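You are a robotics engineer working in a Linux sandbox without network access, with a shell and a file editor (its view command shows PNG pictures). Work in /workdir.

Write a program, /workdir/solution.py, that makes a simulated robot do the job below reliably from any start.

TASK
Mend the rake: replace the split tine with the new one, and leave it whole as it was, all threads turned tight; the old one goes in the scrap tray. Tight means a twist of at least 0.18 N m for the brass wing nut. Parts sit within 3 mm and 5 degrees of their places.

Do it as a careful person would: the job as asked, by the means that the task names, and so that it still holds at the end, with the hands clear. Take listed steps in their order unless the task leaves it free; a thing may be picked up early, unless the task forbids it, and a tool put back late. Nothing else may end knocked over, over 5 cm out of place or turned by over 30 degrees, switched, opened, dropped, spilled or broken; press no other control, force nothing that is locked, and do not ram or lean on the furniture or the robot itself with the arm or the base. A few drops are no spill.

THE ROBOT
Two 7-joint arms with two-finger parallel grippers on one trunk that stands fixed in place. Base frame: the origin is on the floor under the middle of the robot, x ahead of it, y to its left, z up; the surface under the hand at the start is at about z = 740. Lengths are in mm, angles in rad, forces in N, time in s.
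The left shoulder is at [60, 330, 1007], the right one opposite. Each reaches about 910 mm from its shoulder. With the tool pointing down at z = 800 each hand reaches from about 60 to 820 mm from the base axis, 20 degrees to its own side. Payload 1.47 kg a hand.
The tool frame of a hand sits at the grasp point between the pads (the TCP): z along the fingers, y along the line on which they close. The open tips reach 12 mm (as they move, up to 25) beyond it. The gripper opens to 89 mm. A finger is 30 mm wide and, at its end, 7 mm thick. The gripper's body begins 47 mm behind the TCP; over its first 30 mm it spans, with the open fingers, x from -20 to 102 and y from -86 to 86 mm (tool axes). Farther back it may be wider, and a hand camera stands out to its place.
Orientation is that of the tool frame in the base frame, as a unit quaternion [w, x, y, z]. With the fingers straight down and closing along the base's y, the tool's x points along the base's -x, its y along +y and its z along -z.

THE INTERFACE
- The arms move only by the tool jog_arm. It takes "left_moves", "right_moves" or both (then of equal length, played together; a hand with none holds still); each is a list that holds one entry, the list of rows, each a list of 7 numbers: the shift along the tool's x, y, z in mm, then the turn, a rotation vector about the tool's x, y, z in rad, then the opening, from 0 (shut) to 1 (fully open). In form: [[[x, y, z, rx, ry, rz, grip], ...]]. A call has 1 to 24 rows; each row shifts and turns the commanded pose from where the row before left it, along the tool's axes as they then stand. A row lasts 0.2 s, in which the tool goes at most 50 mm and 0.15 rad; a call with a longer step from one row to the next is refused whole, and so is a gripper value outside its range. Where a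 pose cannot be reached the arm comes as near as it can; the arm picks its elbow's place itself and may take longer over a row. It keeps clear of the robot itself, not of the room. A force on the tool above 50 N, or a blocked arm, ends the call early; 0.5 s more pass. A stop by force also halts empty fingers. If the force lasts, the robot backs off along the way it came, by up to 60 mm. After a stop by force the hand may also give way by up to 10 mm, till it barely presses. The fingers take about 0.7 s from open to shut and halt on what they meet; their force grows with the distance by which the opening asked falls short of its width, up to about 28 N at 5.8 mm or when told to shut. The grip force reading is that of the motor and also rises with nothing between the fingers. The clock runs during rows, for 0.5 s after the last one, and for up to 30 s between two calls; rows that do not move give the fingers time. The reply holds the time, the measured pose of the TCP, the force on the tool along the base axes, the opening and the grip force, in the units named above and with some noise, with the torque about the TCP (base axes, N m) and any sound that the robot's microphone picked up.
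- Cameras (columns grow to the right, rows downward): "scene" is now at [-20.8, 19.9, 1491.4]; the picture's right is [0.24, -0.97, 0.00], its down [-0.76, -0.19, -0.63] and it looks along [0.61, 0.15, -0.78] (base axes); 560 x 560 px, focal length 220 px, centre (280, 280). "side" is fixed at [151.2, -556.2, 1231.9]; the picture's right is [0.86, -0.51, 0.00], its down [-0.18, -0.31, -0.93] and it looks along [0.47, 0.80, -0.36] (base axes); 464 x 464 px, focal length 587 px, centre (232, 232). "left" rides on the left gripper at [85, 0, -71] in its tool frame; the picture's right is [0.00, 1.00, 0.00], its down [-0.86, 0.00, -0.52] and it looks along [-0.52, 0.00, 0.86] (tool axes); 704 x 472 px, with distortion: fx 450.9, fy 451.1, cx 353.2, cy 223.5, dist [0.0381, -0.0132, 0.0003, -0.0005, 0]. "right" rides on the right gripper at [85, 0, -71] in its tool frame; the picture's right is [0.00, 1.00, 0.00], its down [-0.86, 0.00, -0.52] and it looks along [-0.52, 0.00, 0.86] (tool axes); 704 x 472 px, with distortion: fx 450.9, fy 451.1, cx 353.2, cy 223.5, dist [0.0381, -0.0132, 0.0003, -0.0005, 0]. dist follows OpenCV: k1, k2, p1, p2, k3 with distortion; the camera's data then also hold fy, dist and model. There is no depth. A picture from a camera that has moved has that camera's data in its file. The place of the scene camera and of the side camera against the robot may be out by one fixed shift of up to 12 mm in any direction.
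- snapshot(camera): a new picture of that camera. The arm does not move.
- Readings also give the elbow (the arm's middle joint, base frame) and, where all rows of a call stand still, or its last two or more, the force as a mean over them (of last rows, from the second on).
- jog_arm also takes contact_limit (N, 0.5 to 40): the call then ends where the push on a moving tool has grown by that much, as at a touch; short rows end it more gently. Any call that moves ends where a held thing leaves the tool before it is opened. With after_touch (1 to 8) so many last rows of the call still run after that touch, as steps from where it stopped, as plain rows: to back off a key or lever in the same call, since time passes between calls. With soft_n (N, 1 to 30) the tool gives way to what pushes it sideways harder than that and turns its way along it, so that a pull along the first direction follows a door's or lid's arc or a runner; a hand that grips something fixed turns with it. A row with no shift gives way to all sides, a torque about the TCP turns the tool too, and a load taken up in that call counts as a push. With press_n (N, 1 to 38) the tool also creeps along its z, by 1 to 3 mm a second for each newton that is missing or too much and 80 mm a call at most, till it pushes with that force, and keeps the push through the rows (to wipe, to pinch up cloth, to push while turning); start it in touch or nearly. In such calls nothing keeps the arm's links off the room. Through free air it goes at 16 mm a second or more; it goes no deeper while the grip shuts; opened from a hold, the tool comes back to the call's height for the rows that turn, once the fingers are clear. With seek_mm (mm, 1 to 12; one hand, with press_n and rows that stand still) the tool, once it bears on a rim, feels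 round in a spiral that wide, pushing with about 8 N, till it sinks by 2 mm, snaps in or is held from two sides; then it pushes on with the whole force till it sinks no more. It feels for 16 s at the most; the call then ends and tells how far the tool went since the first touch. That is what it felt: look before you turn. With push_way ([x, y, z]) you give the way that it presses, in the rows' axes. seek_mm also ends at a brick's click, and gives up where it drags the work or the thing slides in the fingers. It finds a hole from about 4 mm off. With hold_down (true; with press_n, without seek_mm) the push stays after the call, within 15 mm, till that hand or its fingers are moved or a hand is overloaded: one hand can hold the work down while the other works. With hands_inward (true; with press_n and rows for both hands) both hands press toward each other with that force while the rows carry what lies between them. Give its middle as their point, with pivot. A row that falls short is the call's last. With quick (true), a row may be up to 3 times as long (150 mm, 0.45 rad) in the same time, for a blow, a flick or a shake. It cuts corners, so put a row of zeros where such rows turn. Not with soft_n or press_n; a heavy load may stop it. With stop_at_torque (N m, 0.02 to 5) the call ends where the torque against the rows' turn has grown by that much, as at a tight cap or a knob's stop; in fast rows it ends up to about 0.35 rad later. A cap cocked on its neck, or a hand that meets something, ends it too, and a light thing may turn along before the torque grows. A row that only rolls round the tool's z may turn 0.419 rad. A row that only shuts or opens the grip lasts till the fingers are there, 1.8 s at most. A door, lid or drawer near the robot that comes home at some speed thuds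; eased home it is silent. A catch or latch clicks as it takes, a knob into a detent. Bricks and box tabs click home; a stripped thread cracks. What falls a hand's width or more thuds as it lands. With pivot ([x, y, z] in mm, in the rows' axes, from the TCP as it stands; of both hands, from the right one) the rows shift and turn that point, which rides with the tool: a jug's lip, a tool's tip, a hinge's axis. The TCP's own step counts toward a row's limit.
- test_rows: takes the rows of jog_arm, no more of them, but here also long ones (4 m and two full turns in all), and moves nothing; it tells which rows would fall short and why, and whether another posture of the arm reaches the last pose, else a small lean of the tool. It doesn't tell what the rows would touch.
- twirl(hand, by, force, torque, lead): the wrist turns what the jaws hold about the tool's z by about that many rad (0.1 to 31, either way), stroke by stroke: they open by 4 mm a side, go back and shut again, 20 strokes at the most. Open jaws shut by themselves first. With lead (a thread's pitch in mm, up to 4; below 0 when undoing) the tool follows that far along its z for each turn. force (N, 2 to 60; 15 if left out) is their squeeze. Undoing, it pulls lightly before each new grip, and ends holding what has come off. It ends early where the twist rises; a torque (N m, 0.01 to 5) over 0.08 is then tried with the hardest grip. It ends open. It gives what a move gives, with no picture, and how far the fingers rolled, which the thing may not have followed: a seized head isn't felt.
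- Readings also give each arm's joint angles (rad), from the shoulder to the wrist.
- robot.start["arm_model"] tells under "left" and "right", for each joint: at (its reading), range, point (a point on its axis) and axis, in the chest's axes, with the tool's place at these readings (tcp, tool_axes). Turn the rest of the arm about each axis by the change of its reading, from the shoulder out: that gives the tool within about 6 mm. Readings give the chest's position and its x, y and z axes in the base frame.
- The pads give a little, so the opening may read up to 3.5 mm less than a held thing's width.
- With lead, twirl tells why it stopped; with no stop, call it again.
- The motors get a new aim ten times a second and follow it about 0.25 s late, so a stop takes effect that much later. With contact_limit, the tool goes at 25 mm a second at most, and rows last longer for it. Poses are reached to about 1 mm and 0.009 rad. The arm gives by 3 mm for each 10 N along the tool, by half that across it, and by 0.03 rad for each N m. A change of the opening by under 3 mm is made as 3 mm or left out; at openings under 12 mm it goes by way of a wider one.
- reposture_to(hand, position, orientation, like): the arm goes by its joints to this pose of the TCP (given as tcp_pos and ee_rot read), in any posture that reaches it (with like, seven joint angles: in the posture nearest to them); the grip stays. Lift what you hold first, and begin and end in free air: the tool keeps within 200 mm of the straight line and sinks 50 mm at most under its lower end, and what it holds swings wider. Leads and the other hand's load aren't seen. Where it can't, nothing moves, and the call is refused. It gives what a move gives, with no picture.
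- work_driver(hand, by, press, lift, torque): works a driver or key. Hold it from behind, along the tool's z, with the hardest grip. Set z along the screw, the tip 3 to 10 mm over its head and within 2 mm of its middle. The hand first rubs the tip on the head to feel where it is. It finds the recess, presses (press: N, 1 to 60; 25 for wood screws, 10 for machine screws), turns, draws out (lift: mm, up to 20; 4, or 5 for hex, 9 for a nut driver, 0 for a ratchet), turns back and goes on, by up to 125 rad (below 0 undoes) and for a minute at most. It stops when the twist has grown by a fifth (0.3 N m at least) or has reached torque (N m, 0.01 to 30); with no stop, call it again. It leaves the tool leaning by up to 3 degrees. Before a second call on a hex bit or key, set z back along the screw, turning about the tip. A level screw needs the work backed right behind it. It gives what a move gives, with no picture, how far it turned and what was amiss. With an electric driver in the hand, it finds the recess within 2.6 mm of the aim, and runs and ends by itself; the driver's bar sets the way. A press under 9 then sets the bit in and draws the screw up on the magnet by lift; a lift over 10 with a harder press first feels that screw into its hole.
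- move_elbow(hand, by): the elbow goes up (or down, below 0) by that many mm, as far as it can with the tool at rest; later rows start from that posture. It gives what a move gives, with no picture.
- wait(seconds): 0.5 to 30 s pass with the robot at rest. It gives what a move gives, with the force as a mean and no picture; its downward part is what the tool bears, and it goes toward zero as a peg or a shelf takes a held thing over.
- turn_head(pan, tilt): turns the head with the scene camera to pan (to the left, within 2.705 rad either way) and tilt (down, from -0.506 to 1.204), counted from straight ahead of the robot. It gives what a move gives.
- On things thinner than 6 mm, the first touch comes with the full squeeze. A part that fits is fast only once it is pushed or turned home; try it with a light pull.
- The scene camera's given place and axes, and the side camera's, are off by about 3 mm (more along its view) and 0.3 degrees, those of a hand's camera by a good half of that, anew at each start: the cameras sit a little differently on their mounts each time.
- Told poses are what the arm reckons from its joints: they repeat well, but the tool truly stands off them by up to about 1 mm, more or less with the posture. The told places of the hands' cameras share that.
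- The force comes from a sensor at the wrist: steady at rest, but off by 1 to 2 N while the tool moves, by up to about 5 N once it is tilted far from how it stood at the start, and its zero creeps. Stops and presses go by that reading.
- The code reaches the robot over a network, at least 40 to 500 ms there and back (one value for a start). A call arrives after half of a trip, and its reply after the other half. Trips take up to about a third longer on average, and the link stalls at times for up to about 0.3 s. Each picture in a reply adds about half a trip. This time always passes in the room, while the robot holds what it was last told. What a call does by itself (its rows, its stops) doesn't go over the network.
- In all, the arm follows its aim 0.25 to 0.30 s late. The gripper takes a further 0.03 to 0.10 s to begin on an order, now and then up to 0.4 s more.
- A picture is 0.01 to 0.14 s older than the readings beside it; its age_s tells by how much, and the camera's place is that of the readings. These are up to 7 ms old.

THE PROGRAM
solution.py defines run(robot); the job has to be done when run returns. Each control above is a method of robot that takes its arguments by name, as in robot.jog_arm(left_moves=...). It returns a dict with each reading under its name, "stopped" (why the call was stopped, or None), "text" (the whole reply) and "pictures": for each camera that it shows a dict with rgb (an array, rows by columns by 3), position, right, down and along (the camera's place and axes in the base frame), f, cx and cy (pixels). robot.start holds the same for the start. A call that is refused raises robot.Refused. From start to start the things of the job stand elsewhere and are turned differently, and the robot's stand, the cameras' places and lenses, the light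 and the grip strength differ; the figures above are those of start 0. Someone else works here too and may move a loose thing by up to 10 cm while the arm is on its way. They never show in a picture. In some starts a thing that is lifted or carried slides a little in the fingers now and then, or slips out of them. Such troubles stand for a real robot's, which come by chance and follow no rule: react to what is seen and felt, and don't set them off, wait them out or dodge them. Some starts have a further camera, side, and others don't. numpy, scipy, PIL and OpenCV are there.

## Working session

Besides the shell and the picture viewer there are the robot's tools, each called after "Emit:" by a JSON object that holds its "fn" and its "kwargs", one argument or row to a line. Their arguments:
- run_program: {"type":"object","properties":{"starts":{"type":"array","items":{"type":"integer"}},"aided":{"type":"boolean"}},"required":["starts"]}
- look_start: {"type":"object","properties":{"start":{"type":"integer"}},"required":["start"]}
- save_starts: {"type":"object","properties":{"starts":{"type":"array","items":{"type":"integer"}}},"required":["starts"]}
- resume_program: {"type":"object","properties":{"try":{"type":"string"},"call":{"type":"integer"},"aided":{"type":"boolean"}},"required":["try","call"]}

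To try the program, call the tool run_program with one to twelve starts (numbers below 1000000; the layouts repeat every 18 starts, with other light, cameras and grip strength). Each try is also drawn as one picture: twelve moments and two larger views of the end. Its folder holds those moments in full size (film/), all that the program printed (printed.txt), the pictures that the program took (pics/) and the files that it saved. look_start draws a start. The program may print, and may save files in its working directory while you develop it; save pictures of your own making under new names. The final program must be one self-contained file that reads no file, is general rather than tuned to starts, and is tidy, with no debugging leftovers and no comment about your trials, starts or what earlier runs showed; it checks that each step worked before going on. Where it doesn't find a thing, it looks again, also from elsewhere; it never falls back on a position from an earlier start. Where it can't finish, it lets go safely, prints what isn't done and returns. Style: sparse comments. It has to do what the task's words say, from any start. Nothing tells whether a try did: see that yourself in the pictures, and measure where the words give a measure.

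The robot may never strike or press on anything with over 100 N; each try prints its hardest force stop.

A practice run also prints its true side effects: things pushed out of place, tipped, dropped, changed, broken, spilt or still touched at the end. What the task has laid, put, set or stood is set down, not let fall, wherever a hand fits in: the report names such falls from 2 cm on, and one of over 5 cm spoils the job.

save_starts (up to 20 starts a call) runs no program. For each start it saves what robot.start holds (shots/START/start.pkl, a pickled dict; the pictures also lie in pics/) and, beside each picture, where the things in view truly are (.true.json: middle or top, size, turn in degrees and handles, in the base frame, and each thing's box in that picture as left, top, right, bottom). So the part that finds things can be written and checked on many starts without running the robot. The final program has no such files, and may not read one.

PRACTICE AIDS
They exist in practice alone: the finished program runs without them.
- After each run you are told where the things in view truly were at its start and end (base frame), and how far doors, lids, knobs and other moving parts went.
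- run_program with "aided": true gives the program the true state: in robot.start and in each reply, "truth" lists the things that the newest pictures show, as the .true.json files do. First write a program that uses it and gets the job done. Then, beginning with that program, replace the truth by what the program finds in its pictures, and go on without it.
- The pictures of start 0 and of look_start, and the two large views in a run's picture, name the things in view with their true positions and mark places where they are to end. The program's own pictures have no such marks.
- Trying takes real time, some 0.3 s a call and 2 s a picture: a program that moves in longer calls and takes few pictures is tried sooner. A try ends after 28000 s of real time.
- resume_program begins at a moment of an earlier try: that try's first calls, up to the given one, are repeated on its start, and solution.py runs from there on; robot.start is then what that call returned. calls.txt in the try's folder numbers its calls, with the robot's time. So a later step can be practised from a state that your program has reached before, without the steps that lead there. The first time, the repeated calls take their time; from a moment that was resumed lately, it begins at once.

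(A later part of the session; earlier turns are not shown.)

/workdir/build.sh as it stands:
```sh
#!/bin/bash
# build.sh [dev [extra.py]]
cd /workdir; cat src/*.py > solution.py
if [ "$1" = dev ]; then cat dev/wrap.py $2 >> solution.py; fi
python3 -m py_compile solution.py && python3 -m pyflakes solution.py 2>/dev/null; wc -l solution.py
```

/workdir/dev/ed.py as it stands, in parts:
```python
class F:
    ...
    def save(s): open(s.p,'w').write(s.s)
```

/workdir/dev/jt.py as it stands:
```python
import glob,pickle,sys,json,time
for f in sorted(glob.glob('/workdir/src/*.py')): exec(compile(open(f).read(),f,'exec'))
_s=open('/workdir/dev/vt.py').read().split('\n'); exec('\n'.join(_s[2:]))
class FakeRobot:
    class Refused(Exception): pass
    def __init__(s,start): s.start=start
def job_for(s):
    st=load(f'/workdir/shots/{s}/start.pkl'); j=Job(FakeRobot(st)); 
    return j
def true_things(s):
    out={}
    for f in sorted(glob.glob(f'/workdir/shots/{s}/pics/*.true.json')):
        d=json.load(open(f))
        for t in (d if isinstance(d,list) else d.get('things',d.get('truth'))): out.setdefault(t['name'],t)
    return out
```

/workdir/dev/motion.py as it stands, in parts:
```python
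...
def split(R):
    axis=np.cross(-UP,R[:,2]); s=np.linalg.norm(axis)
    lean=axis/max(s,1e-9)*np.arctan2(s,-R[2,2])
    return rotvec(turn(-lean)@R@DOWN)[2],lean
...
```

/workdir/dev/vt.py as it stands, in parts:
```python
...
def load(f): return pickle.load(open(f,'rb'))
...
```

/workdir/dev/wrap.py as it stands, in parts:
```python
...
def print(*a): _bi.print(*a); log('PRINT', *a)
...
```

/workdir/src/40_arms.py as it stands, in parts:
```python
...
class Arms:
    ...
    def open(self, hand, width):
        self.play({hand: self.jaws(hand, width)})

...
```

Emit:
{"fn": "run_program", "kwargs": {
  "starts": [504,508],
  "aided": true
}}

```text
start 504: the program ran to its end; ended at 663 s after 362 calls; force stops 0; side effects: none; picture: runs/024_start504/film.png
truly, at the start (base frame, mm): tine middle [570.0, 164.0, 812.0], turned -90.0 degrees; tine middle [570.0, 136.0, 812.0], turned -90.0 degrees; tine middle [570.0, 108.0, 812.0], turned -90.0 degrees; tine middle [570.0, 80.0, 812.0], turned -90.0 degrees; tine middle [570.0, -170.0, 798.0], turned -90.0 degrees; tine middle [570.0, 24.0, 812.0], turned -90.0 degrees; tine middle [570.0, -4.0, 812.0], turned -90.0 degrees; keeper strip middle [570.0, 80.0, 868.0], turned -90.0 degrees; brass wing nut middle [570.0, 192.0, 884.0], turned -90.0 degrees; brass wing nut middle [570.0, -32.0, 884.0], turned -90.0 degrees; split tine middle [570.0, 52.0, 812.0], turned -90.0 degrees; rake scrap top [664.0, 287.0, 744.0], turned -64.0 degrees; olive rake middle [684.0, 80.0, 853.0], turned -90.0 degrees
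truly, at the end (base frame, mm): tine middle [570.0, 164.0, 812.0], turned -90.0 degrees; tine middle [570.0, 136.0, 812.0], turned -90.0 degrees; tine middle [570.0, 108.0, 812.0], turned -90.0 degrees; tine middle [570.0, 80.0, 812.0], turned -90.0 degrees; tine middle [570.0, 52.0, 812.0], turned -90.0 degrees; tine middle [570.0, 24.0, 812.0], turned -90.0 degrees; tine middle [570.0, -4.0, 812.0], turned -81.0 degrees; keeper strip middle [570.0, 80.0, 868.0], turned -90.0 degrees; brass wing nut middle [571.0, 192.0, 884.0], turned 5.0 degrees; brass wing nut middle [570.0, -32.0, 884.0], turned -91.0 degrees; split tine middle [660.0, 293.0, 750.0], turned 21.0 degrees; rake scrap top [664.0, 287.0, 744.0], turned -64.0 degrees; olive rake middle [684.0, 80.0, 853.0], turned -90.0 degrees; scrap tray middle [664.0, 287.0, 752.0], turned -64.0 degrees
Setback: a part slipped out of the left hand.
Setback: the keeper will not go onto the studs.
The left nut is tight at 0.57 N m.
The right nut is tight at 0.87 N m.
The rake is mended.
time 663.2 calls 362

start 508: the program ran to its end; ended at 311 s after 163 calls; force stops 0; side effects: none; picture: runs/024_start508/film.png
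truly, at the start (base frame, mm): tine middle [570.0, 164.0, 812.0], turned -90.0 degrees; tine middle [570.0, 136.0, 812.0], turned -90.0 degrees; tine middle [570.0, 108.0, 812.0], turned -90.0 degrees; tine middle [570.0, 80.0, 812.0], turned -90.0 degrees; tine middle [570.0, -170.0, 798.0], turned -90.0 degrees; tine middle [570.0, 24.0, 812.0], turned -90.0 degrees; tine middle [570.0, -4.0, 812.0], turned -90.0 degrees; keeper strip middle [570.0, 80.0, 868.0], turned -90.0 degrees; brass wing nut middle [570.0, 192.0, 884.0], turned -90.0 degrees; brass wing nut middle [570.0, -32.0, 884.0], turned -90.0 degrees; split tine middle [570.0, 52.0, 812.0], turned -90.0 degrees; rake scrap top [561.0, 414.0, 744.0], turned -78.0 degrees; olive rake middle [684.0, 80.0, 853.0], turned -90.0 degrees; scrap tray middle [561.0, 414.0, 752.0], turned -78.0 degrees
truly, at the end (base frame, mm): tine middle [570.0, 164.0, 812.0], turned -90.0 degrees; tine middle [570.0, 136.0, 812.0], turned -90.0 degrees; tine middle [570.0, 108.0, 812.0], turned -90.0 degrees; tine middle [570.0, 80.0, 812.0], turned -90.0 degrees; tine middle [570.0, 52.0, 812.0], turned -90.0 degrees; tine middle [570.0, 24.0, 812.0], turned -91.0 degrees; tine middle [570.0, -4.0, 812.0], turned -90.0 degrees; keeper strip middle [570.0, 80.0, 868.0], turned -90.0 degrees; brass wing nut middle [571.0, 192.0, 890.0], turned 89.0 degrees; brass wing nut middle [421.0, -137.0, 750.0], turned -152.0 degrees; split tine middle [565.0, 410.0, 750.0], turned -174.0 degrees; rake scrap top [561.0, 414.0, 744.0], turned -78.0 degrees; olive rake middle [684.0, 80.0, 853.0], turned -90.0 degrees; scrap tray middle [561.0, 414.0, 752.0], turned -78.0 degrees; leaflet middle [980.0, 346.0, 873.0], turned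 -84.0 degrees
Setback: a part slipped out of the right hand.
Traceback (most recent call last):
  File "solution.py", line 1885, in run
    try: _main(job)
         ~~~~~^^^^^
  File "solution.py", line 1896, in _main
    job.work()
    ~~~~~~~~^^
  File "solution.py", line 1790, in work
    while steps and self.attempt(steps[0][1]):
                    ~~~~~~~~~~~~^^^^^^^^^^^^^
  File "solution.py", line 1881, in _attempt_logged
    return _attempt(job, step)
  File "solution.py", line 1776, in attempt
    step()
    ~~~~^^
  File "solution.py", line 1454, in screw_nuts
    self.check_nuts(130)
    ~~~~~~~~~~~~~~~^^^^^
  File "solution.py", line 1893, in stop
    if slack and job.setbacks >= 1: raise SystemError('enough')
                                    ^^^^^^^^^^^^^^^^^^^^^^^^^^^
SystemError: enough

time 311.4 calls 163
```

```bash
cd /workdir && ./build.sh >/dev/null; grep -n "STEP\|PRINT" runs/024_start504/log.txt | cut -c1-200; awk '/STEP refit_keeper/,/PRINT Setback: the keeper will not/' runs/024_start504/log.txt | cut -c1-230 | head -150
```

```text
1:STEP find_rake after call 0 t 0.0 studs {} err {left: [0. 0. 0.], right: [0. 0. 0.]}
10:STEP calibrate after call 5 t 9.6 studs {left: [570.34 194.43 886.  ], right: [570.92 -28.78 886.  ]} err {left: [0. 0. 0.], right: [0. 0. 0.]}
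31:STEP find_tray after call 14 t 19.4 studs {left: [570.25 193.15 886.  ], right: [570.91 -31.89 886.  ]} err {left: [-0.33  1.38 -2.87], right: [ 0.08  2.35 -0.62]}
36:STEP find_spare after call 17 t 25.0 studs {left: [570.25 193.15 886.  ], right: [570.91 -31.89 886.  ]} err {left: [-0.33  1.38 -2.87], right: [ 0.08  2.35 -0.62]}
41:STEP choose_spots after call 20 t 28.3 studs {left: [570.25 193.15 886.  ], right: [570.91 -31.89 886.  ]} err {left: [-0.33  1.38 -2.87], right: [ 0.08  2.35 -0.62]}
42:STEP remove_nuts after call 20 t 28.3 studs {left: [570.25 193.15 886.  ], right: [570.91 -31.89 886.  ]} err {left: [-0.33  1.38 -2.87], right: [ 0.08  2.35 -0.62]}
115:STEP remove_keeper after call 66 t 154.5 studs {left: [570.47 193.07 886.  ], right: [570.94 -31.85 886.  ]} err {left: [-0.33  1.38 -2.87], right: [ 0.08  2.35 -0.62]}
134:STEP find_split_tine after call 80 t 175.9 studs {left: [570.47 193.07 886.  ], right: [570.94 -31.85 886.  ]} err {left: [-0.33  1.38 -2.87], right: [ 0.08  2.35 -0.62]}
139:STEP scrap_split_tine after call 84 t 183.9 studs {left: [570.47 193.07 886.  ], right: [570.94 -31.85 886.  ]} err {left: [-0.33  1.38 -2.87], right: [ 0.08  2.35 -0.62]}
162:STEP fit_new_tine after call 99 t 213.2 studs {left: [570.47 193.07 886.  ], right: [570.94 -31.85 886.  ]} err {left: [-0.33  1.38 -2.87], right: [ 0.08  2.35 -0.62]}
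189:STEP refit_keeper after call 116 t 241.9 studs {left: [570.47 193.07 886.  ], right: [570.94 -31.85 886.  ]} err {left: [-0.33  1.38 -2.87], right: [ 0.08  2.35 -0.62]}
203:PRINT Setback: a part slipped out of the left hand.
365:PRINT Setback: the keeper will not go onto the studs.
488:STEP screw_nuts after call 280 t 481.0 studs {left: [570.87 192.   886.  ], right: [571.75 -32.   886.  ]} err {left: [-0.33  1.38 -2.87], right: [ 0.08  2.35 -0.62]}
577:PRINT The left nut is tight at 0.57 N m.
594:PRINT The right nut is tight at 0.87 N m.
611:PRINT The rake is mended.
612:STEP withdraw after call 359 t 656.1 studs {left: [570.91 193.22 886.  ], right: [570.34 -31.88 886.  ]} err {left: [-0.33  1.38 -2.87], right: [ 0.08  2.35 -0.62]}
STEP refit_keeper after call 116 t 241.9 studs {left: [570.47 193.07 886.  ], right: [570.94 -31.85 886.  ]} err {left: [-0.33  1.38 -2.87], right: [ 0.08  2.35 -0.62]}
117 travel.travel.swing t=245.8 r p=[380.2, -340.4, 1015.8] y=89.8 l=[-0.2  0. ] F=[0.3, -0.2, 0.9] T=-0.01 w=31.6 j=[-0.5, -0.6, 0.2]
118 take_keeper.travel.travel t=247.0 l p=[670.2, 277.3, 940.0] y=116.4 l=[-0.3 -0.2] F=[0.0, 0.1, 0.0] T=0.0 w=35.6 j=[-0.1, 0.5, -0.1]
118 take_keeper.travel.travel t=247.0 r p=[380.4, -340.1, 1015.8] y=90.0 l=[-0.2 -0. ] F=[0.5, -0.2, 0.6] T=-0.01 w=31.6 j=[-0.5, -0.6, 0.2]
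119 take_keeper.travel.swing t=251.2 l p=[405.9, 135.4, 936.1] y=270.0 l=[0.1 0.1] F=[-0.1, 0.3, 0.2] T=0.01 w=35.6 j=[0.4, -0.2, 0.0]
120 refit_keeper.take_keeper.travel t=252.9 l p=[405.5, 135.4, 810.6] y=270.4 l=[-0.   0.2] F=[0.1, 0.2, 0.3] T=0.0 w=35.6 j=[0.3, 0.0, -0.0]
121 snap left _main.refit_keeper.take_keeper
       see_keeper -> ([405.41  80.75 752.  ], 1.573)
122 take_keeper.reach_for.go t=254.3 l p=[405.0, 135.8, 791.3] y=270.0 l=[ 0.1 -0.4] F=[0.0, 0.2, 0.3] T=-0.01 w=35.6 j=[0.3, 0.1, -0.0]
123 take_keeper.reach_for.feel t=256.3 l p=[405.6, 135.6, 765.7] y=269.8 l=[ 0. -0.] F=[0.0, 0.0, 0.3] T=0.0 w=35.6 j=[0.3, 0.2, -0.1]
124 take_keeper._gripped.grip t=257.6 l p=[405.6, 135.6, 765.8] y=270.4 l=[ 0. -0.] F=[0.2, 0.0, 0.3] T=-0.02 w=22.0 j=[0.4, 0.2, -0.1]
       take_keeper -> <[-54.85  -0.    13.8 ] z=[0.0, 0.0, -1.0] x=[1.0, 0.0, 0.0]>
125 refit_keeper.align_keeper.travel t=258.8 l p=[405.6, 136.8, 894.3] y=270.5 l=[ 0. -0.] F=[-0.1, 0.0, -0.3] T=-0.02 w=0.0 j=[0.3, -0.2, 0.0]
    >> stopped in row 4 (left hand): the held thing left the tool; the commanded pose is now the measured one
PRINT Setback: a part slipped out of the left hand.
126 _main.clear_hands.open t=259.8 l p=[405.9, 136.6, 894.8] y=270.5 l=[-0.1 -0.1] F=[-0.3, 0.1, 0.1] T=0.0 w=30.0 j=[0.3, -0.2, 0.0]
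127 _main.clear_hands.go t=261.5 l p=[405.5, 136.7, 935.7] y=270.5 l=[-0.1 -0.1] F=[0.1, 0.1, 0.1] T=0.0 w=30.0 j=[0.3, -0.2, 0.0]
128 _main.clear_hands.go t=262.7 r p=[379.9, -339.1, 1016.6] y=90.0 l=[-0.2 -0. ] F=[0.1, -0.2, 0.5] T=-0.01 w=31.6 j=[-0.5, -0.6, 0.2]
129 keeper_seated.travel.swing t=264.3 l p=[570.8, 173.0, 935.8] y=270.2 l=[-0.2  0.1] F=[-0.1, 0.3, 0.1] T=0.0 w=30.0 j=[0.4, 0.2, 0.1]
130 keeper_seated.travel.swing t=266.3 r p=[570.8, -11.4, 935.3] y=90.1 l=[-0.2 -0. ] F=[0.4, 0.0, -0.2] T=-0.01 w=31.6 j=[0.6, 0.5, 0.0]
131 refit_keeper.keeper_seated.travel t=267.5 l p=[570.6, 172.9, 936.1] y=269.8 l=[0.2 0.1] F=[-0.1, 0.0, 0.2] T=-0.01 w=36.0 j=[0.4, 0.2, 0.0]
131 refit_keeper.keeper_seated.travel t=267.5 r p=[570.8, -12.5, 936.6] y=90.1 l=[0.2 0.1] F=[0.2, -0.1, 0.7] T=0.0 w=35.6 j=[0.6, 0.5, 0.0]
132 snap left _main.refit_keeper.keeper_seated
       see_keeper -> None
133 snap right _main.refit_keeper.keeper_seated
       see_keeper -> None
       keeper_seated -> False
134 travel.travel.swing t=269.9 r p=[379.7, -340.1, 1016.4] y=89.8 l=[ 0.2 -0. ] F=[0.4, -0.3, 0.6] T=-0.01 w=35.6 j=[-0.5, -0.6, 0.2]
135 look_down.travel.travel t=271.2 l p=[570.6, 172.9, 936.0] y=270.2 l=[0.2 0.1] F=[-0.2, 0.1, 0.2] T=-0.01 w=88.8 j=[0.4, 0.2, 0.0]
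135 look_down.travel.travel t=271.2 r p=[379.9, -339.7, 1015.4] y=90.3 l=[-0.2  0.1] F=[0.3, 0.1, 0.1] T=0.0 w=35.6 j=[-0.5, -0.6, 0.2]
136 look_down.travel.swing t=272.7 l p=[405.2, 115.2, 979.9] y=270.0 l=[-0.2  0.1] F=[0.2, -0.2, 0.4] T=0.0 w=88.8 j=[0.4, -0.2, 0.0]
137 sweep.look_down.travel t=273.9 l p=[405.8, 114.7, 980.1] y=270.0 l=[ 0.3 -0.2] F=[0.0, 0.1, 0.2] T=0.0 w=88.8 j=[0.4, -0.2, 0.0]
138 snap left bring_back.locate.sweep.look_down
       T keeper strip [406.0, 82.0, 746.0] -90.0 0 [740.0, 752.0]
       T brass wing nut [420.0, 294.0, 750.0] 70.0 0 [740.0, 761.0]
       T brass wing nut [422.0, -135.0, 750.0] 100.0 0 [740.0, 761.0]
       T split tine [660.0, 293.0, 750.0] 21.0 87 [737.0, 764.0]
       fit_silhouette -> (<[406.7   84.45 752.  ] z=[0.0, 0.0, 1.0] x=[-0.0, -1.0, 0.0]>, 0.982)
139 examine.look_down.travel t=277.9 l p=[406.2, 69.6, 979.9] y=90.4 l=[-0.2  0.1] F=[0.3, 0.1, 0.3] T=0.0 w=88.8 j=[0.7, -0.1, -0.0]
140 snap left bring_back.locate.examine.look_down
       T keeper strip [406.0, 82.0, 746.0] -90.0 0 [740.0, 752.0]
       T brass wing nut [420.0, 294.0, 750.0] 70.0 0 [740.0, 761.0]
       T brass wing nut [422.0, -135.0, 750.0] 100.0 0 [740.0, 761.0]
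       T split tine [660.0, 293.0, 750.0] 21.0 87 [737.0, 764.0]
141 examine.look_down.travel t=281.8 l p=[407.4, 99.7, 979.9] y=270.0 l=[0.2 0.1] F=[0.3, -0.1, 0.1] T=-0.01 w=88.8 j=[0.6, -0.2, 0.0]
142 snap left bring_back.locate.examine.look_down
       T keeper strip [406.0, 82.0, 746.0] -90.0 0 [740.0, 752.0]
       T brass wing nut [420.0, 294.0, 750.0] 70.0 0 [740.0, 761.0]
       T brass wing nut [422.0, -135.0, 750.0] 100.0 0 [740.0, 761.0]
       T split tine [660.0, 293.0, 750.0] 21.0 87 [737.0, 764.0]
       fit_silhouette -> (<[406.7   83.05 752.  ] z=[0.0, 0.0, 1.0] x=[-0.006, -1.0, 0.0]>, 0.951)
       locate -> <[406.7   83.05 752.  ] z=[0.0, 0.0, 1.0] x=[-0.006, -1.0, 0.0]>
143 refit_keeper.take_keeper.travel t=285.2 l p=[407.3, 138.0, 811.2] y=269.4 l=[ 0. -0.] F=[-0.1, -0.1, 0.1] T=-0.01 w=35.6 j=[0.5, 0.0, 0.0]
144 snap left _main.refit_keeper.take_keeper
       see_keeper -> ([406.56  82.89 752.  ], -1.572)
145 take_keeper.reach_for.go t=286.6 l p=[406.2, 137.8, 790.8] y=270.2 l=[ 0.  -0.2] F=[-0.1, 0.1, 0.1] T=0.0 w=35.6 j=[0.5, 0.1, -0.0]
146 take_keeper.reach_for.feel t=288.5 l p=[406.8, 137.3, 766.2] y=270.2 l=[ 0.  -0.2] F=[0.0, 0.0, 0.5] T=0.0 w=35.6 j=[0.5, 0.2, -0.0]
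147 take_keeper._gripped.grip t=289.7 l p=[406.8, 137.3, 766.3] y=270.2 l=[ 0.  -0.2] F=[0.0, -0.2, 0.2] T=0.0 w=22.0 j=[0.5, 0.2, -0.0]
       take_keeper -> <[-54.41  -0.    14.3 ] z=[0.0, 0.0, -1.0] x=[1.0, 0.0, 0.0]>
148 refit_keeper.align_keeper.travel t=292.9 l p=[546.1, 134.6, 923.4] y=270.2 l=[-0.   0.3] F=[0.3, 0.0, -0.2] T=-0.01 w=22.0 j=[0.4, 0.2, 0.0]
149 align_keeper.travel.swing t=295.1 r p=[570.7, -31.7, 959.9] y=90.3 l=[0.1 0.1] F=[0.0, -0.2, 0.1] T=-0.01 w=35.6 j=[0.5, 0.4, 0.0]
150 refit_keeper.align_keeper.travel t=296.3 l p=[546.0, 134.9, 923.4] y=270.2 l=[-0.   0.3] F=[0.2, 0.0, -0.3] T=-0.01 w=22.0 j=[0.4, 0.2, 0.0]
150 refit_keeper.align_keeper.travel t=296.3 r p=[571.3, -31.8, 949.8] y=89.7 l=[-0.3  0. ] F=[0.4, -0.2, 0.5] T=0.0 w=88.8 j=[0.5, 0.4, 0.0]
151 snap left _main.refit_keeper.align_keeper
152 snap right _main.refit_keeper.align_keeper
       see_stud -> [571.16 193.73 886.  ]
       see_stud -> [571.56 -32.   886.  ]
       fit_held -> (<[-54.39   0.49  14.62] z=[-0.046, -0.0, -0.999] x=[0.999, -0.0, -0.046]>, 0.783)
       fit_held -> (<[-56.57   1.19  14.76] z=[-0.114, -0.001, -0.993] x=[-0.993, -0.008, 0.114]>, 0.688)
153 refit_keeper.align_keeper.go t=298.9 l p=[568.7, 135.9, 915.1] y=268.1 l=[-2.7  0.5] F=[-6.0, 2.7, 0.6] T=-1.01 w=22.8 j=[0.4, 0.3, 0.1]
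154 snap left _main.refit_keeper.align_keeper
155 snap right _main.refit_keeper.align_keeper
       fit_held -> (<[-54.73  -0.43  14.43] z=[-0.05, -0.0, -0.999] x=[0.999, 0.018, -0.05]>, 0.566)
       fit_held -> (<[-58.79  -1.43  14.57] z=[-0.072, 0.0, -0.997] x=[-0.997, -0.022, 0.072]>, 0.548)
156 refit_keeper.align_keeper.go t=300.9 l p=[570.5, 136.2, 916.8] y=271.3 l=[-2.8  0. ] F=[-6.7, 2.9, -0.1] T=-1.12 w=25.2 j=[0.4, 0.3, 0.1]
157 snap left _main.refit_keeper.align_keeper
158 snap right _main.refit_keeper.align_keeper
       fit_held -> (<[-56.48   7.03  14.27] z=[-0.037, -0.0, -0.999] x=[0.999, -0.012, -0.037]>, 0.425)
       fit_held -> (<[-59.35   0.35  14.42] z=[-0.049, -0.0, -0.999] x=[-0.999, -0.018, 0.049]>, 0.333)
159 refit_keeper.lower_keeper.feel t=303.4 l p=[569.6, 135.4, 911.7] y=270.2 l=[-3.2  0.3] F=[-4.0, 1.2, 1.4] T=-0.73 w=24.0 j=[0.4, 0.3, 0.1]
    >> stopped in row 5 (left hand): the force on the tool changed by as much as was asked; the commanded pose now lies on the row's line, as far along as the tool got
160 refit_keeper.rise.go t=304.9 l p=[568.3, 134.6, 919.3] y=269.8 l=[-2.9  0.7] F=[-4.9, -0.1, -0.7] T=-0.84 w=24.0 j=[0.4, 0.3, 0.1]
161 travel.travel.swing t=306.9 r p=[379.8, -340.0, 1015.8] y=90.0 l=[ 0.1 -0.1] F=[0.4, 0.4, 0.8] T=0.0 w=88.8 j=[-0.5, -0.6, 0.2]
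162 align_keeper.travel.travel t=308.1 l p=[568.2, 134.7, 919.3] y=269.8 l=[-3.   0.6] F=[-5.1, 0.2, -0.3] T=-0.85 w=24.0 j=[0.4, 0.3, 0.1]
162 align_keeper.travel.travel t=308.1 r p=[380.2, -339.6, 1016.0] y=90.0 l=[ 0. -0.] F=[0.6, 0.0, 0.6] T=-0.01 w=88.8 j=[-0.5, -0.6, 0.2]
163 refit_keeper.align_keeper.travel t=310.1 l p=[548.5, 136.8, 923.4] y=272.6 l=[-2.7 -0.5] F=[-0.1, 0.0, -0.1] T=-0.01 w=22.4 j=[0.4, 0.2, 0.1]
164 align_keeper.travel.swing t=312.2 r p=[571.7, -30.5, 959.5] y=90.2 l=[ 0. -0.] F=[0.0, -0.1, 0.2] T=-0.01 w=88.8 j=[0.5, 0.4, 0.0]
165 refit_keeper.align_keeper.travel t=313.4 l p=[548.6, 136.5, 923.1] y=272.6 l=[-2.7 -0.5] F=[-0.1, -0.1, -0.2] T=-0.01 w=22.4 j=[0.4, 0.2, 0.1]
165 refit_keeper.align_keeper.travel t=313.4 r p=[571.0, -31.2, 950.5] y=90.2 l=[ 0. -0.] F=[0.5, -0.1, 0.7] T=0.0 w=88.8 j=[0.5, 0.4, 0.0]
166 snap left _main.refit_keeper.align_keeper
167 snap right _main.refit_keeper.align_keeper
       see_stud -> [571.03 193.24 886.  ]
       see_stud -> [572.12 -31.86 886.  ]
       fit_held -> (<[-56.11  -0.75  14.57] z=[-0.099, 0.0, -0.995] x=[0.995, 0.016, -0.099]>, 0.472)
       fit_held -> (<[-61.36   2.92  14.51] z=[-0.105, 0.001, -0.994] x=[-0.994, -0.013, 0.105]>, 0.323)
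168 refit_keeper.align_keeper.go t=315.9 l p=[567.7, 137.6, 912.2] y=269.5 l=[-5.6  0.8] F=[-6.3, 1.8, -0.1] T=-1.08 w=23.6 j=[0.4, 0.3, 0.1]
169 snap left _main.refit_keeper.align_keeper
170 snap right _main.refit_keeper.align_keeper
       fit_held -> (<[-58.35   0.79  14.41] z=[-0.051, -0.0, -0.999] x=[0.999, 0.019, -0.051]>, 0.425)
       fit_held -> (<[-56.44  -0.87  14.49] z=[-0.076, -0.001, -0.997] x=[-0.997, -0.027, 0.076]>, 0.282)
171 refit_keeper.align_keeper.go t=318.0 l p=[570.9, 137.6, 913.8] y=270.8 l=[-5.8 -0.3] F=[-6.6, 1.8, -0.5] T=-1.12 w=25.2 j=[0.4, 0.3, 0.1]
172 snap left _main.refit_keeper.align_keeper
173 snap right _main.refit_keeper.align_keeper
       fit_held -> (<[-57.2    4.33  14.53] z=[-0.091, 0.0, -0.996] x=[0.996, 0.012, -0.091]>, 0.396)
       fit_held -> (<[-60.26   0.9   14.61] z=[-0.102, 0.0, -0.995] x=[-0.995, -0.016, 0.102]>, 0.333)
174 refit_keeper.align_keeper.go t=320.1 l p=[571.0, 137.5, 914.1] y=271.2 l=[-5.5 -0.1] F=[-6.4, 0.8, -0.2] T=-1.12 w=25.2 j=[0.4, 0.3, 0.1]
175 snap left _main.refit_keeper.align_keeper
176 snap right _main.refit_keeper.align_keeper
       fit_held -> (<[-57.63   4.48  14.52] z=[-0.082, 0.0, -0.997] x=[0.997, 0.014, -0.082]>, 0.368)
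       fit_held -> (<[-62.46  -0.3   14.55] z=[-0.102, 0.0, -0.995] x=[-0.995, -0.017, 0.102]>, 0.385)
177 refit_keeper.lower_keeper.feel t=322.4 l p=[570.9, 137.6, 909.3] y=269.8 l=[-5.8  0.3] F=[-4.0, 1.3, 1.8] T=-0.71 w=24.4 j=[0.4, 0.3, 0.1]
    >> stopped in row 5 (left hand): the force on the tool changed by as much as was asked; the commanded pose now lies on the row's line, as far along as the tool got
178 refit_keeper.rise.go t=323.8 l p=[569.7, 136.6, 916.9] y=269.5 l=[-5.5  0.7] F=[-5.2, 1.3, -0.7] T=-0.87 w=24.0 j=[0.4, 0.3, 0.1]
179 travel.travel.swing t=326.0 r p=[379.9, -340.3, 1016.1] y=90.0 l=[ 0.2 -0.1] F=[0.3, -0.3, 0.4] T=0.0 w=88.8 j=[-0.5, -0.6, 0.2]
180 align_keeper.travel.travel t=327.2 l p=[569.5, 136.5, 917.0] y=269.5 l=[-5.6  0.6] F=[-5.0, 0.2, -0.6] T=-0.85 w=24.0 j=[0.4, 0.3, 0.1]
180 align_keeper.travel.travel t=327.2 r p=[379.9, -340.0, 1016.2] y=90.1 l=[-0.2 -0.1] F=[0.4, -0.4, 0.2] T=0.01 w=88.8 j=[-0.5, -0.6, 0.2]
181 refit_keeper.align_keeper.travel t=329.3 l p=[549.3, 138.2, 920.3] y=272.9 l=[-5.8 -0.8] F=[-0.1, -0.5, 0.1] T=-0.01 w=22.4 j=[0.4, 0.2, 0.1]
182 align_keeper.travel.swing t=332.1 r p=[572.1, -32.3, 959.3] y=90.3 l=[-0.1  0.1] F=[0.6, 0.2, 0.3] T=0.0 w=88.8 j=[0.5, 0.4, 0.0]
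183 refit_keeper.align_keeper.travel t=334.1 l p=[549.2, 138.3, 920.3] y=272.9 l=[-5.8 -0.8] F=[-0.2, -0.1, 0.0] T=-0.03 w=22.4 j=[0.4, 0.2, 0.1]
183 refit_keeper.align_keeper.travel t=334.1 r p=[572.1, -30.1, 950.8] y=90.3 l=[-0.1  0.1] F=[0.4, -0.4, 0.2] T=0.0 w=88.8 j=[0.5, 0.4, 0.0]
184 snap left _main.refit_keeper.align_keeper
185 snap right _main.refit_keeper.align_keeper
       see_stud -> [570.94 193.12 886.  ]
       see_stud -> [572.3  -32.84 886.  ]
       fit_held -> (<[-57.18  -0.08  14.51] z=[-0.153, 0.001, -0.988] x=[0.988, 0.012, -0.153]>, 0.418)
       fit_held -> (<[-55.75  -0.49  14.52] z=[-0.083, 0.002, -0.997] x=[-0.997, -0.002, 0.083]>, 0.301)
186 refit_keeper.align_keeper.go t=336.7 l p=[567.7, 137.6, 913.0] y=269.3 l=[-5.8  0.7] F=[-6.1, 2.7, 1.7] T=-1.03 w=23.2 j=[0.4, 0.3, 0.1]
187 snap left _main.refit_keeper.align_keeper
188 snap right _main.refit_keeper.align_keeper
       fit_held -> (<[-59.9    1.4   14.76] z=[-0.074, 0.0, -0.997] x=[0.997, 0.017, -0.074]>, 0.367)
       fit_held -> (<[-61.78   0.58  14.58] z=[-0.091, 0.0, -0.996] x=[-0.996, -0.016, 0.091]>, 0.312)
189 refit_keeper.align_keeper.go t=338.9 l p=[570.9, 137.6, 913.5] y=271.1 l=[-5.2  0.4] F=[-6.7, 1.7, 0.6] T=-1.13 w=24.8 j=[0.4, 0.3, 0.1]
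190 snap left _main.refit_keeper.align_keeper
191 snap right _main.refit_keeper.align_keeper
       fit_held -> (<[-59.67   3.96  14.7 ] z=[-0.08, 0.0, -0.997] x=[0.997, 0.014, -0.08]>, 0.347)
       fit_held -> (<[-58.87   1.22  14.54] z=[-0.102, 0.0, -0.995] x=[-0.995, -0.016, 0.102]>, 0.346)
192 refit_keeper.align_keeper.go t=341.0 l p=[571.2, 137.6, 913.7] y=271.3 l=[-5.4 -0.3] F=[-6.7, 1.7, 0.3] T=-1.12 w=25.2 j=[0.4, 0.3, 0.1]
193 snap left _main.refit_keeper.align_keeper
194 snap right _main.refit_keeper.align_keeper
       fit_held -> (<[-66.09   7.33  14.48] z=[0.039, 0.001, -0.999] x=[0.999, 0.009, 0.039]>, 0.358)
       fit_held -> (<[-54.66  -0.05  14.58] z=[-0.105, 0.0, -0.994] x=[-0.994, -0.015, 0.105]>, 0.372)
195 refit_keeper.lower_keeper.feel t=343.8 l p=[570.8, 137.1, 907.6] y=269.9 l=[-6.  -0.3] F=[-3.7, 1.0, 1.8] T=-0.72 w=24.4 j=[0.4, 0.3, 0.1]
    >> stopped in row 6 (left hand): the force on the tool changed by as much as was asked; the commanded pose now lies on the row's line, as far along as the tool got
196 refit_keeper.rise.go t=345.3 l p=[569.5, 135.7, 916.6] y=269.6 l=[-5.9  0.1] F=[-4.9, -0.8, -0.7] T=-0.82 w=24.0 j=[0.4, 0.3, 0.1]
197 travel.travel.swing t=347.5 r p=[379.4, -340.5, 1016.6] y=89.8 l=[ 0.2 -0. ] F=[0.2, -0.5, 0.5] T=0.0 w=88.8 j=[-0.5, -0.6, 0.2]
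198 align_keeper.travel.travel t=348.7 l p=[569.4, 135.8, 916.7] y=269.6 l=[-5.9  0.1] F=[-4.9, 0.1, -0.3] T=-0.84 w=24.0 j=[0.4, 0.3, 0.1]
198 align_keeper.travel.travel t=348.7 r p=[380.8, -339.0, 1015.3] y=90.3 l=[-0.3 -0. ] F=[0.5, -0.2, 0.5] T=0.0 w=88.8 j=[-0.5, -0.6, 0.2]
199 refit_keeper.align_keeper.travel t=350.7 l p=[549.5, 138.4, 921.4] y=272.8 l=[-6.1 -0.9] F=[-1.0, -0.1, 1.6] T=-0.15 w=22.0 j=[0.4, 0.2, 0.1]
200 align_keeper.travel.swing t=353.6 r p=[572.8, -33.6, 960.6] y=90.4 l=[0.1 0.1] F=[0.3, -0.4, 0.4] T=-0.01 w=88.8 j=[0.5, 0.4, 0.0]
201 refit_keeper.align_keeper.travel t=355.6 l p=[549.5, 138.5, 921.3] y=272.9 l=[-6.  -0.8] F=[-0.9, -0.2, 1.4] T=-0.15 w=22.0 j=[0.4, 0.2, 0.1]
```

```bash
cd /workdir && cat > /tmp/k504.py <<'E'
exec(open('/workdir/dev/jt.py').read())
from PIL import Image
np.set_printoptions(precision=2,suppress=True,linewidth=200)
fs=sorted(glob.glob('runs/024_start504/*align_keeper*.pkl'))
ims=[]
for f in fs:
    d=load(f); t=[t for t in d['rep'].get('truth',[]) if 'keeper' in t['name']]
    print(f.split('/')[-1][:3],f[-9:-4],d['rep']['left_tcp_pos'],[(x['centre'],x['yaw'],x.get('tilt'),x.get('foot_top_z')) for x in t])
    if int(f.split('/')[-1][:3]) in (151,152,154,155,166,167): ims.append(d['pic']['rgb'])
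Image.fromarray(np.vstack([np.hstack(ims[i:i+2]) for i in (0,2,4)])).save('/tmp/m.png')
E
python3 /tmp/k504.py | head -60; grep -n "def fit_held" -A32 src/30_parts.py; grep -n "def keeper_outline" -A22 src/30_parts.py
```

```text
151 _left [546.0, 134.9, 923.4] [([546.0, 80.0, 898.0], -90.0, 5, [882.0, 914.0])]
152 right [546.0, 134.9, 923.4] [([546.0, 80.0, 898.0], -90.0, 5, [882.0, 914.0])]
154 _left [568.7, 135.9, 915.1] [([565.0, 79.0, 892.0], -94.0, 2, [882.0, 902.0])]
155 right [568.7, 135.9, 915.1] [([565.0, 79.0, 892.0], -94.0, 2, [882.0, 902.0])]
157 _left [570.5, 136.2, 916.8] [([566.0, 79.0, 893.0], -94.0, 3, [882.0, 905.0])]
158 right [570.5, 136.2, 916.8] [([566.0, 79.0, 893.0], -94.0, 3, [882.0, 905.0])]
166 _left [548.6, 136.5, 923.1] [([550.0, 80.0, 893.0], -88.0, 9, [868.0, 918.0])]
167 right [548.6, 136.5, 923.1] [([550.0, 80.0, 893.0], -88.0, 9, [868.0, 918.0])]
169 _left [567.7, 137.6, 912.2] [([564.0, 79.0, 886.0], -94.0, 5, [869.0, 902.0])]
170 right [567.7, 137.6, 912.2] [([564.0, 79.0, 886.0], -94.0, 5, [869.0, 902.0])]
172 _left [570.9, 137.6, 913.8] [([566.0, 79.0, 887.0], -95.0, 6, [869.0, 905.0])]
173 right [570.9, 137.6, 913.8] [([566.0, 79.0, 887.0], -95.0, 6, [869.0, 905.0])]
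175 _left [571.0, 137.5, 914.1] [([566.0, 79.0, 887.0], -95.0, 6, [869.0, 905.0])]
176 right [571.0, 137.5, 914.1] [([566.0, 79.0, 887.0], -95.0, 6, [869.0, 905.0])]
184 _left [549.2, 138.3, 920.3] [([551.0, 81.0, 887.0], -88.0, 12, [855.0, 918.0])]
185 right [549.2, 138.3, 920.3] [([551.0, 81.0, 887.0], -88.0, 12, [855.0, 918.0])]
187 _left [567.7, 137.6, 913.0] [([564.0, 80.0, 882.0], -94.0, 9, [857.0, 907.0])]
188 right [567.7, 137.6, 913.0] [([564.0, 80.0, 882.0], -94.0, 9, [857.0, 907.0])]
190 _left [570.9, 137.6, 913.5] [([566.0, 79.0, 882.0], -95.0, 9, [857.0, 908.0])]
191 right [570.9, 137.6, 913.5] [([566.0, 79.0, 882.0], -95.0, 9, [857.0, 908.0])]
193 _left [571.2, 137.6, 913.7] [([566.0, 79.0, 882.0], -95.0, 9, [857.0, 908.0])]
194 right [571.2, 137.6, 913.7] [([566.0, 79.0, 882.0], -95.0, 9, [857.0, 908.0])]
202 _left [549.5, 138.5, 921.3] [([552.0, 81.0, 886.0], -87.0, 11, [856.0, 917.0])]
203 right [549.5, 138.5, 921.3] [([552.0, 81.0, 886.0], -87.0, 11, [856.0, 917.0])]
205 _left [568.0, 137.1, 912.9] [([564.0, 79.0, 881.0], -94.0, 8, [857.0, 905.0])]
206 right [568.0, 137.1, 912.9] [([564.0, 79.0, 881.0], -94.0, 8, [857.0, 905.0])]
208 _left [570.0, 137.0, 913.2] [([566.0, 79.0, 881.0], -94.0, 8, [857.0, 905.0])]
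209 right [570.0, 137.0, 913.2] [([566.0, 79.0, 881.0], -94.0, 8, [857.0, 905.0])]
211 _left [571.4, 137.3, 913.7] [([566.0, 79.0, 882.0], -95.0, 8, [857.0, 906.0])]
212 right [571.4, 137.3, 913.7] [([566.0, 79.0, 882.0], -95.0, 8, [857.0, 906.0])]
264 _left [544.8, 134.4, 923.7] [([545.0, 79.0, 904.0], -90.0, 0, [897.0, 911.0])]
265 right [544.8, 134.4, 923.7] [([545.0, 79.0, 904.0], -90.0, 0, [897.0, 911.0])]
267 _left [571.4, 134.4, 917.8] [([571.0, 79.0, 898.0], -90.0, 0, [892.0, 905.0])]
268 right [571.4, 134.4, 917.8] [([571.0, 79.0, 898.0], -90.0, 0, [892.0, 905.0])]
270 _left [571.1, 133.8, 918.2] [([571.0, 78.0, 899.0], -90.0, 1, [892.0, 907.0])]
271 right [571.1, 133.8, 918.2] [([571.0, 78.0, 899.0], -90.0, 1, [892.0, 907.0])]
273 _left [570.8, 134.9, 918.0] [([571.0, 79.0, 899.0], -90.0, 1, [892.0, 906.0])]
274 right [570.8, 134.9, 918.0] [([571.0, 79.0, 899.0], -90.0, 1, [892.0, 906.0])]
93:def fit_held(view, outline_from, tool, grasp, tilts=(0.0,), reach=4.0):
94-    """Fits the pose of a thing in the tool's frame; the pads leave it free to slide and to swing between them."""
95-    def pose_of(numbers):
96-        return grasp[0] + numbers[:3], turn(numbers[3] * Y) @ turn(numbers[4] * UP) @ turn(numbers[5] * X) @ grasp[1]
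97-
98-    def model(numbers):
99-        return placed(placed(outline, pose_of(numbers)), tool)
100-
101-    fits = []
102-    for tilt in tilts:
103-        guess = np.array([0, 0, 0, tilt, 0, 0.0])
104-        outline = outline_from(local(local(view.eye, tool), pose_of(guess)))
105-        shift = slide_to_edges(view, model(guess), reach, tool[1][:, 2]) @ tool[1]
106-        for start in (guess, guess + [*shift, 0, 0, 0]):
107-            numbers, found = fit_edges(view, model, start, [1.5, 0.5, 0.7, 0.04, 0.02, 0.005], (6, 4, 3, 2, 1.5, 1.5))
108-            fits.append((found - 0.4 * abs(numbers[3]), pose_of(numbers), found))
109-    return max(fits, key=lambda fit: fit[0])[1:]
110-
111-
112-def see_nut(view, point, reach):
113-    """An upright nut near a point of its base: (place, yaw of the wings), or None."""
114-    point, found = fit_round(view, hub_outline(), point, reach)
115-    if found < 0.55 or view.share(view.yellow, ring(5.7, HUB_HEIGHT)[:, 0] + point) < 0.5:
116-        return None
117-    ridge = np.array([(end * r, 0, z) for end in (1, -1)
118-                      for r, z in [(11, 17), (12.5, 19), (14, 20), (16, 20), (16, 16)]])
119-
120-    def fits(yaw):
121-        pose = upright(point, yaw)
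122-        pixels, normals = crossings(view, placed(wing_outline(local(view.eye, pose)), pose))
123-        edges = np.minimum(contrast(view, pixels, 1.2 * normals), 0.4).mean()
124-        return view.share(brass, placed(ridge, pose)) + 3 * edges
125-
37:def keeper_outline(eye, start=-KEEPER[0] / 2):
38-    """Edges and holes of the keeper, from start to its end."""
39-    length, width, thickness = KEEPER / [2, 2, 1]
40-    pieces = []
41-    for way in (1, -1):
42-        for z in (0, -thickness)[:1 + int(way * eye[1] > width)]:
43-            pieces.append(line((start, way * width, z), (length, way * width, z), int((length - start) / 5)))
44-        if way * length < start:
45-            continue
46-        for z in (0, -thickness)[:1 + int(way * eye[0] > length)]:
47-            pieces.append(line((way * length, 1 - width, z), (way * length, width - 1, z), 8))
48-        hole = way * STUD_SPAN * X
49-        pieces.append(ring(3.8, 0.0, count=32) + hole)
50-        skew, back = thickness * norm((eye - hole)[:2]) / eye[2] / 7.6, bearing(hole - eye)
51-        if skew < 0.8:
52-            pieces.append(ring(3.8, -thickness, back - np.arccos(skew), back + np.arccos(skew), 8) + hole)
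53-    return np.vstack(pieces)
54-
55-
56-def head_outline(eye):
57-    back = bearing(eye) + PI
58-    return np.vstack([ring(HEAD_RADIUS, -0.6, back - 1.6, back + 1.6, 20),
59-                      ring(HEAD_RADIUS - 0.4, 0.0, back + 2.0, back + 2 * PI - 2.0, 8),
```

View /tmp/m.png

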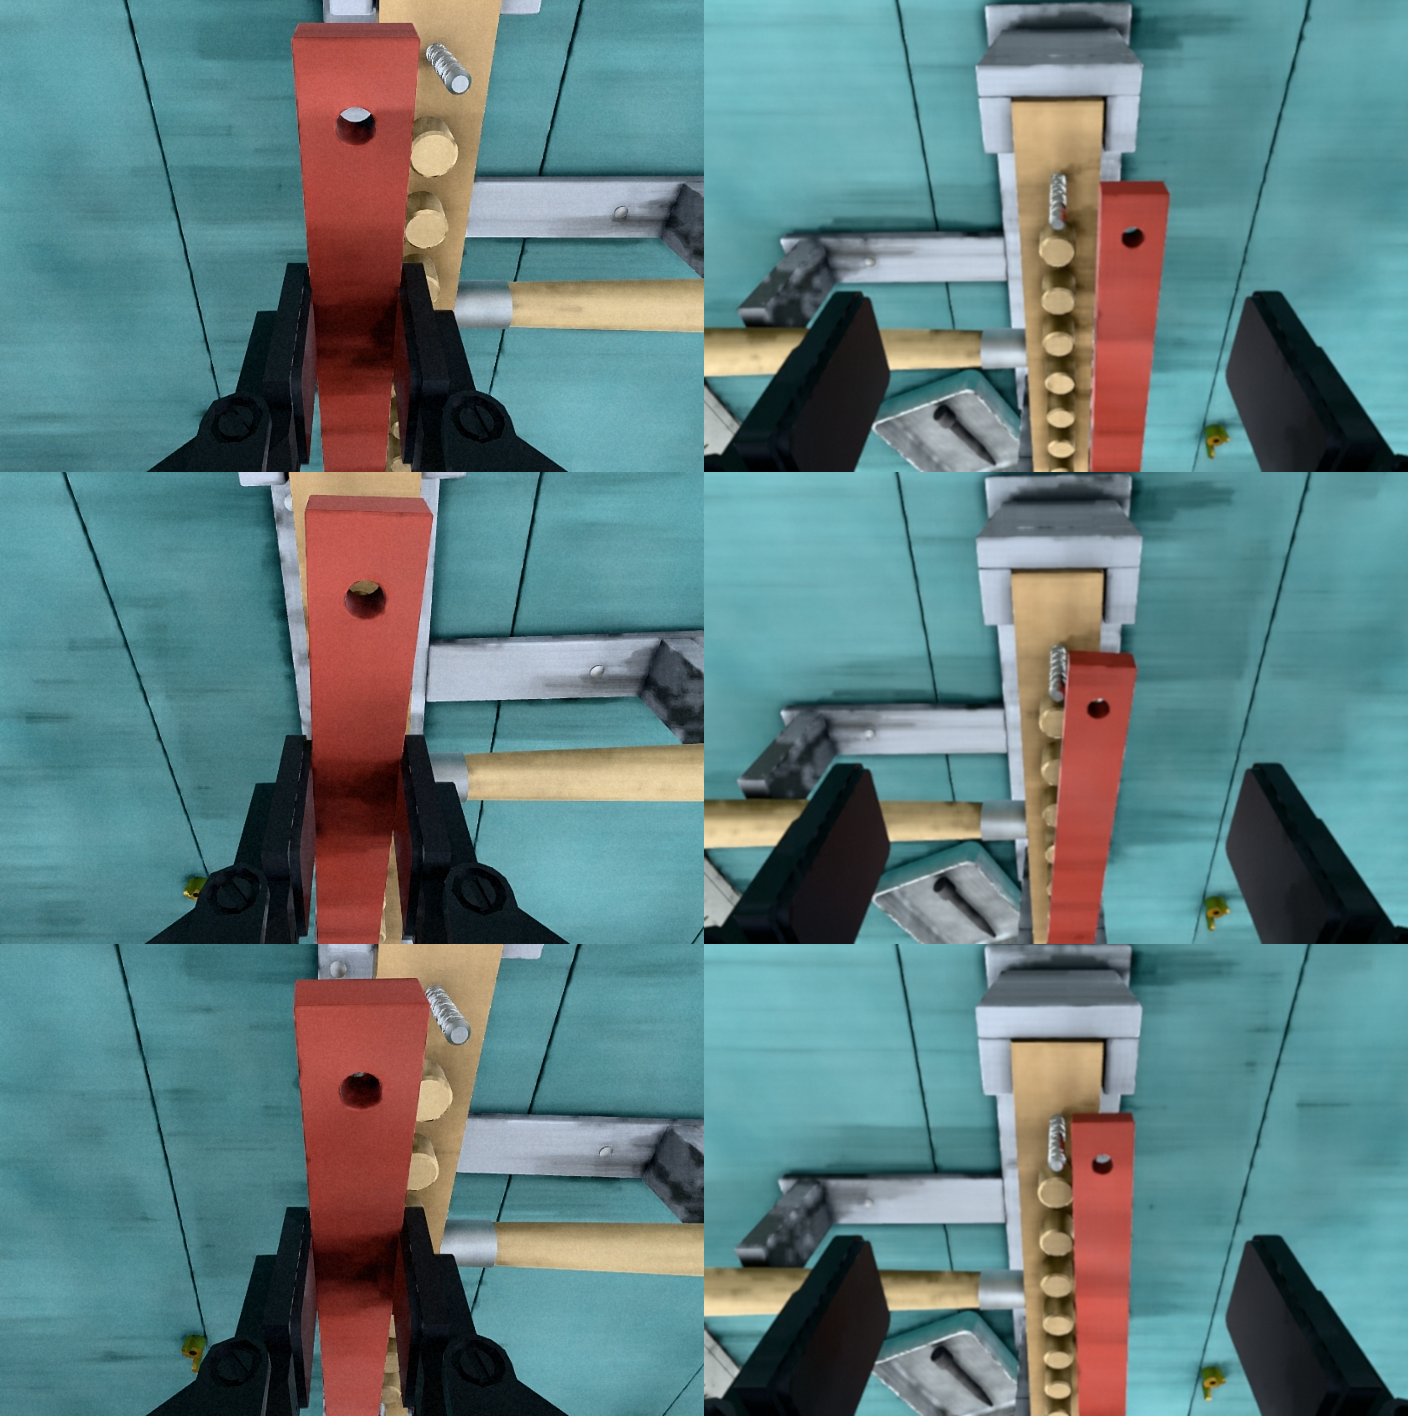

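```bash
cd /workdir && python3 -c "
from PIL import Image
d='runs/023_start508/pics/'
names=['160_left','161_right','163_left','164_right','169_left','170_right','178_left','179_right','183_left','184_right']
im=Image.new('RGB',(704*4,472*3))
for i,n in enumerate(names):
    im.paste(Image.open(d+n+'.png').convert('RGB'),((i%4)*704,(i//4)*472))
im.resize((1760,885)).save('/tmp/m.png')
"; sed -n 128,165p runs/023_start508/calls.txt | tr '\n' ';'; ls -d runs/*/ | while read r; do n=$(ls $r/*align_keeper*.pkl 2>/dev/null | wc -l); [ $n -gt 0 ] && echo -n "$r:$n "; done; cat dev/vt.py | head -20
```

```text
128 263.6 s jog_arm;129 263.7 s snapshot;130 263.8 s snapshot;131 266.0 s jog_arm;132 266.1 s snapshot;133 266.2 s snapshot;134 267.9 s jog_arm;135 268.0 s snapshot;136 268.1 s snapshot;137 269.9 s jog_arm;138 269.9 s snapshot;139 270.1 s snapshot;140 271.8 s jog_arm;141 275.6 s jog_arm;142 277.1 s jog_arm;143 278.1 s jog_arm;144 279.7 s jog_arm;145 281.7 s jog_arm;146 281.7 s snapshot;147 281.9 s snapshot;148 283.1 s jog_arm;149 284.3 s jog_arm;150 285.5 s jog_arm;151 285.6 s snapshot;152 285.7 s snapshot;153 287.8 s reposture_to;154 289.0 s jog_arm;155 290.3 s reposture_to;156 291.5 s jog_arm;157 291.5 s snapshot;158 296.1 s reposture_to;159 297.3 s jog_arm;160 297.3 s snapshot;161 301.0 s jog_arm;162 301.0 s snapshot;163 302.6 s jog_arm;164 307.6 s jog_arm;165 308.8 s jog_arm;runs/008_start200/:10 runs/008_start206/:6 runs/008_start210/:10 runs/012_start301/:4 runs/012_start305/:6 runs/012_start312/:6 runs/012_start319/:6 runs/012_start327/:4 runs/012_start334/:8 runs/012_start340/:8 runs/012_start347/:8 runs/015_start403/:6 runs/015_start410/:6 runs/018_start404/:8 runs/018_start409/:8 runs/021_start420/:4 runs/021_start429/:4 runs/021_start431/:6 runs/024_start504/:38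 runs/024_start508/:4 import glob,pickle,sys,json,time
for f in sorted(glob.glob('/workdir/src/[123]*.py')): exec(compile(open(f).read(),f,'exec'))
np.set_printoptions(precision=2,suppress=True,linewidth=200)
def load(f): return pickle.load(open(f,'rb'))
def one(pat,i=0): return load(sorted(glob.glob(pat))[i])
def toolpose(d,h):
    q=d['rep'][h+'_ee_rot']; return np.array(d['rep'][h+'_tcp_pos'],float),Rotation.from_quat([*q[1:],q[0]]).as_matrix()
def truth(d,name): return [t for t in d['rep'].get('truth',[]) if t['name']==name]
def draw(view,outline,text='',half=None,sc=3,size=300):
    px=view.project(outline); c=px.reshape(-1,2); c=c[view.inside(c)]
    if len(c)==0: c=np.array([[352,236.]])
    m=(c.min(0)+c.max(0))/2
    if half is None: half=max((c.max(0)-c.min(0)).max()/2+8,20)
    sc=size/(2*half); M=np.array([[sc,0,size/2-m[0]*sc],[0,sc,size/2-m[1]*sc]])
    im=cv2.warpAffine(view.image[:,:,::-1],M,(size,size),flags=cv2.INTER_CUBIC).clip(0,255).astype(np.uint8)
    for a in px.mean(1):
        q=(a@M[:,:2].T+M[:,2]); cv2.circle(im,tuple((q*16).astype(int)),16,(255,0,255),-1,cv2.LINE_AA,4)
    for i,t in enumerate(text.split('\n')): cv2.putText(im,t,(2,12+13*i),0,0.4,(255,255,255),2); cv2.putText(im,t,(2,12+13*i),0,0.4,(0,0,0),1)
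    return im
def sheet(ims,cols,out='/tmp/m.png'):
```

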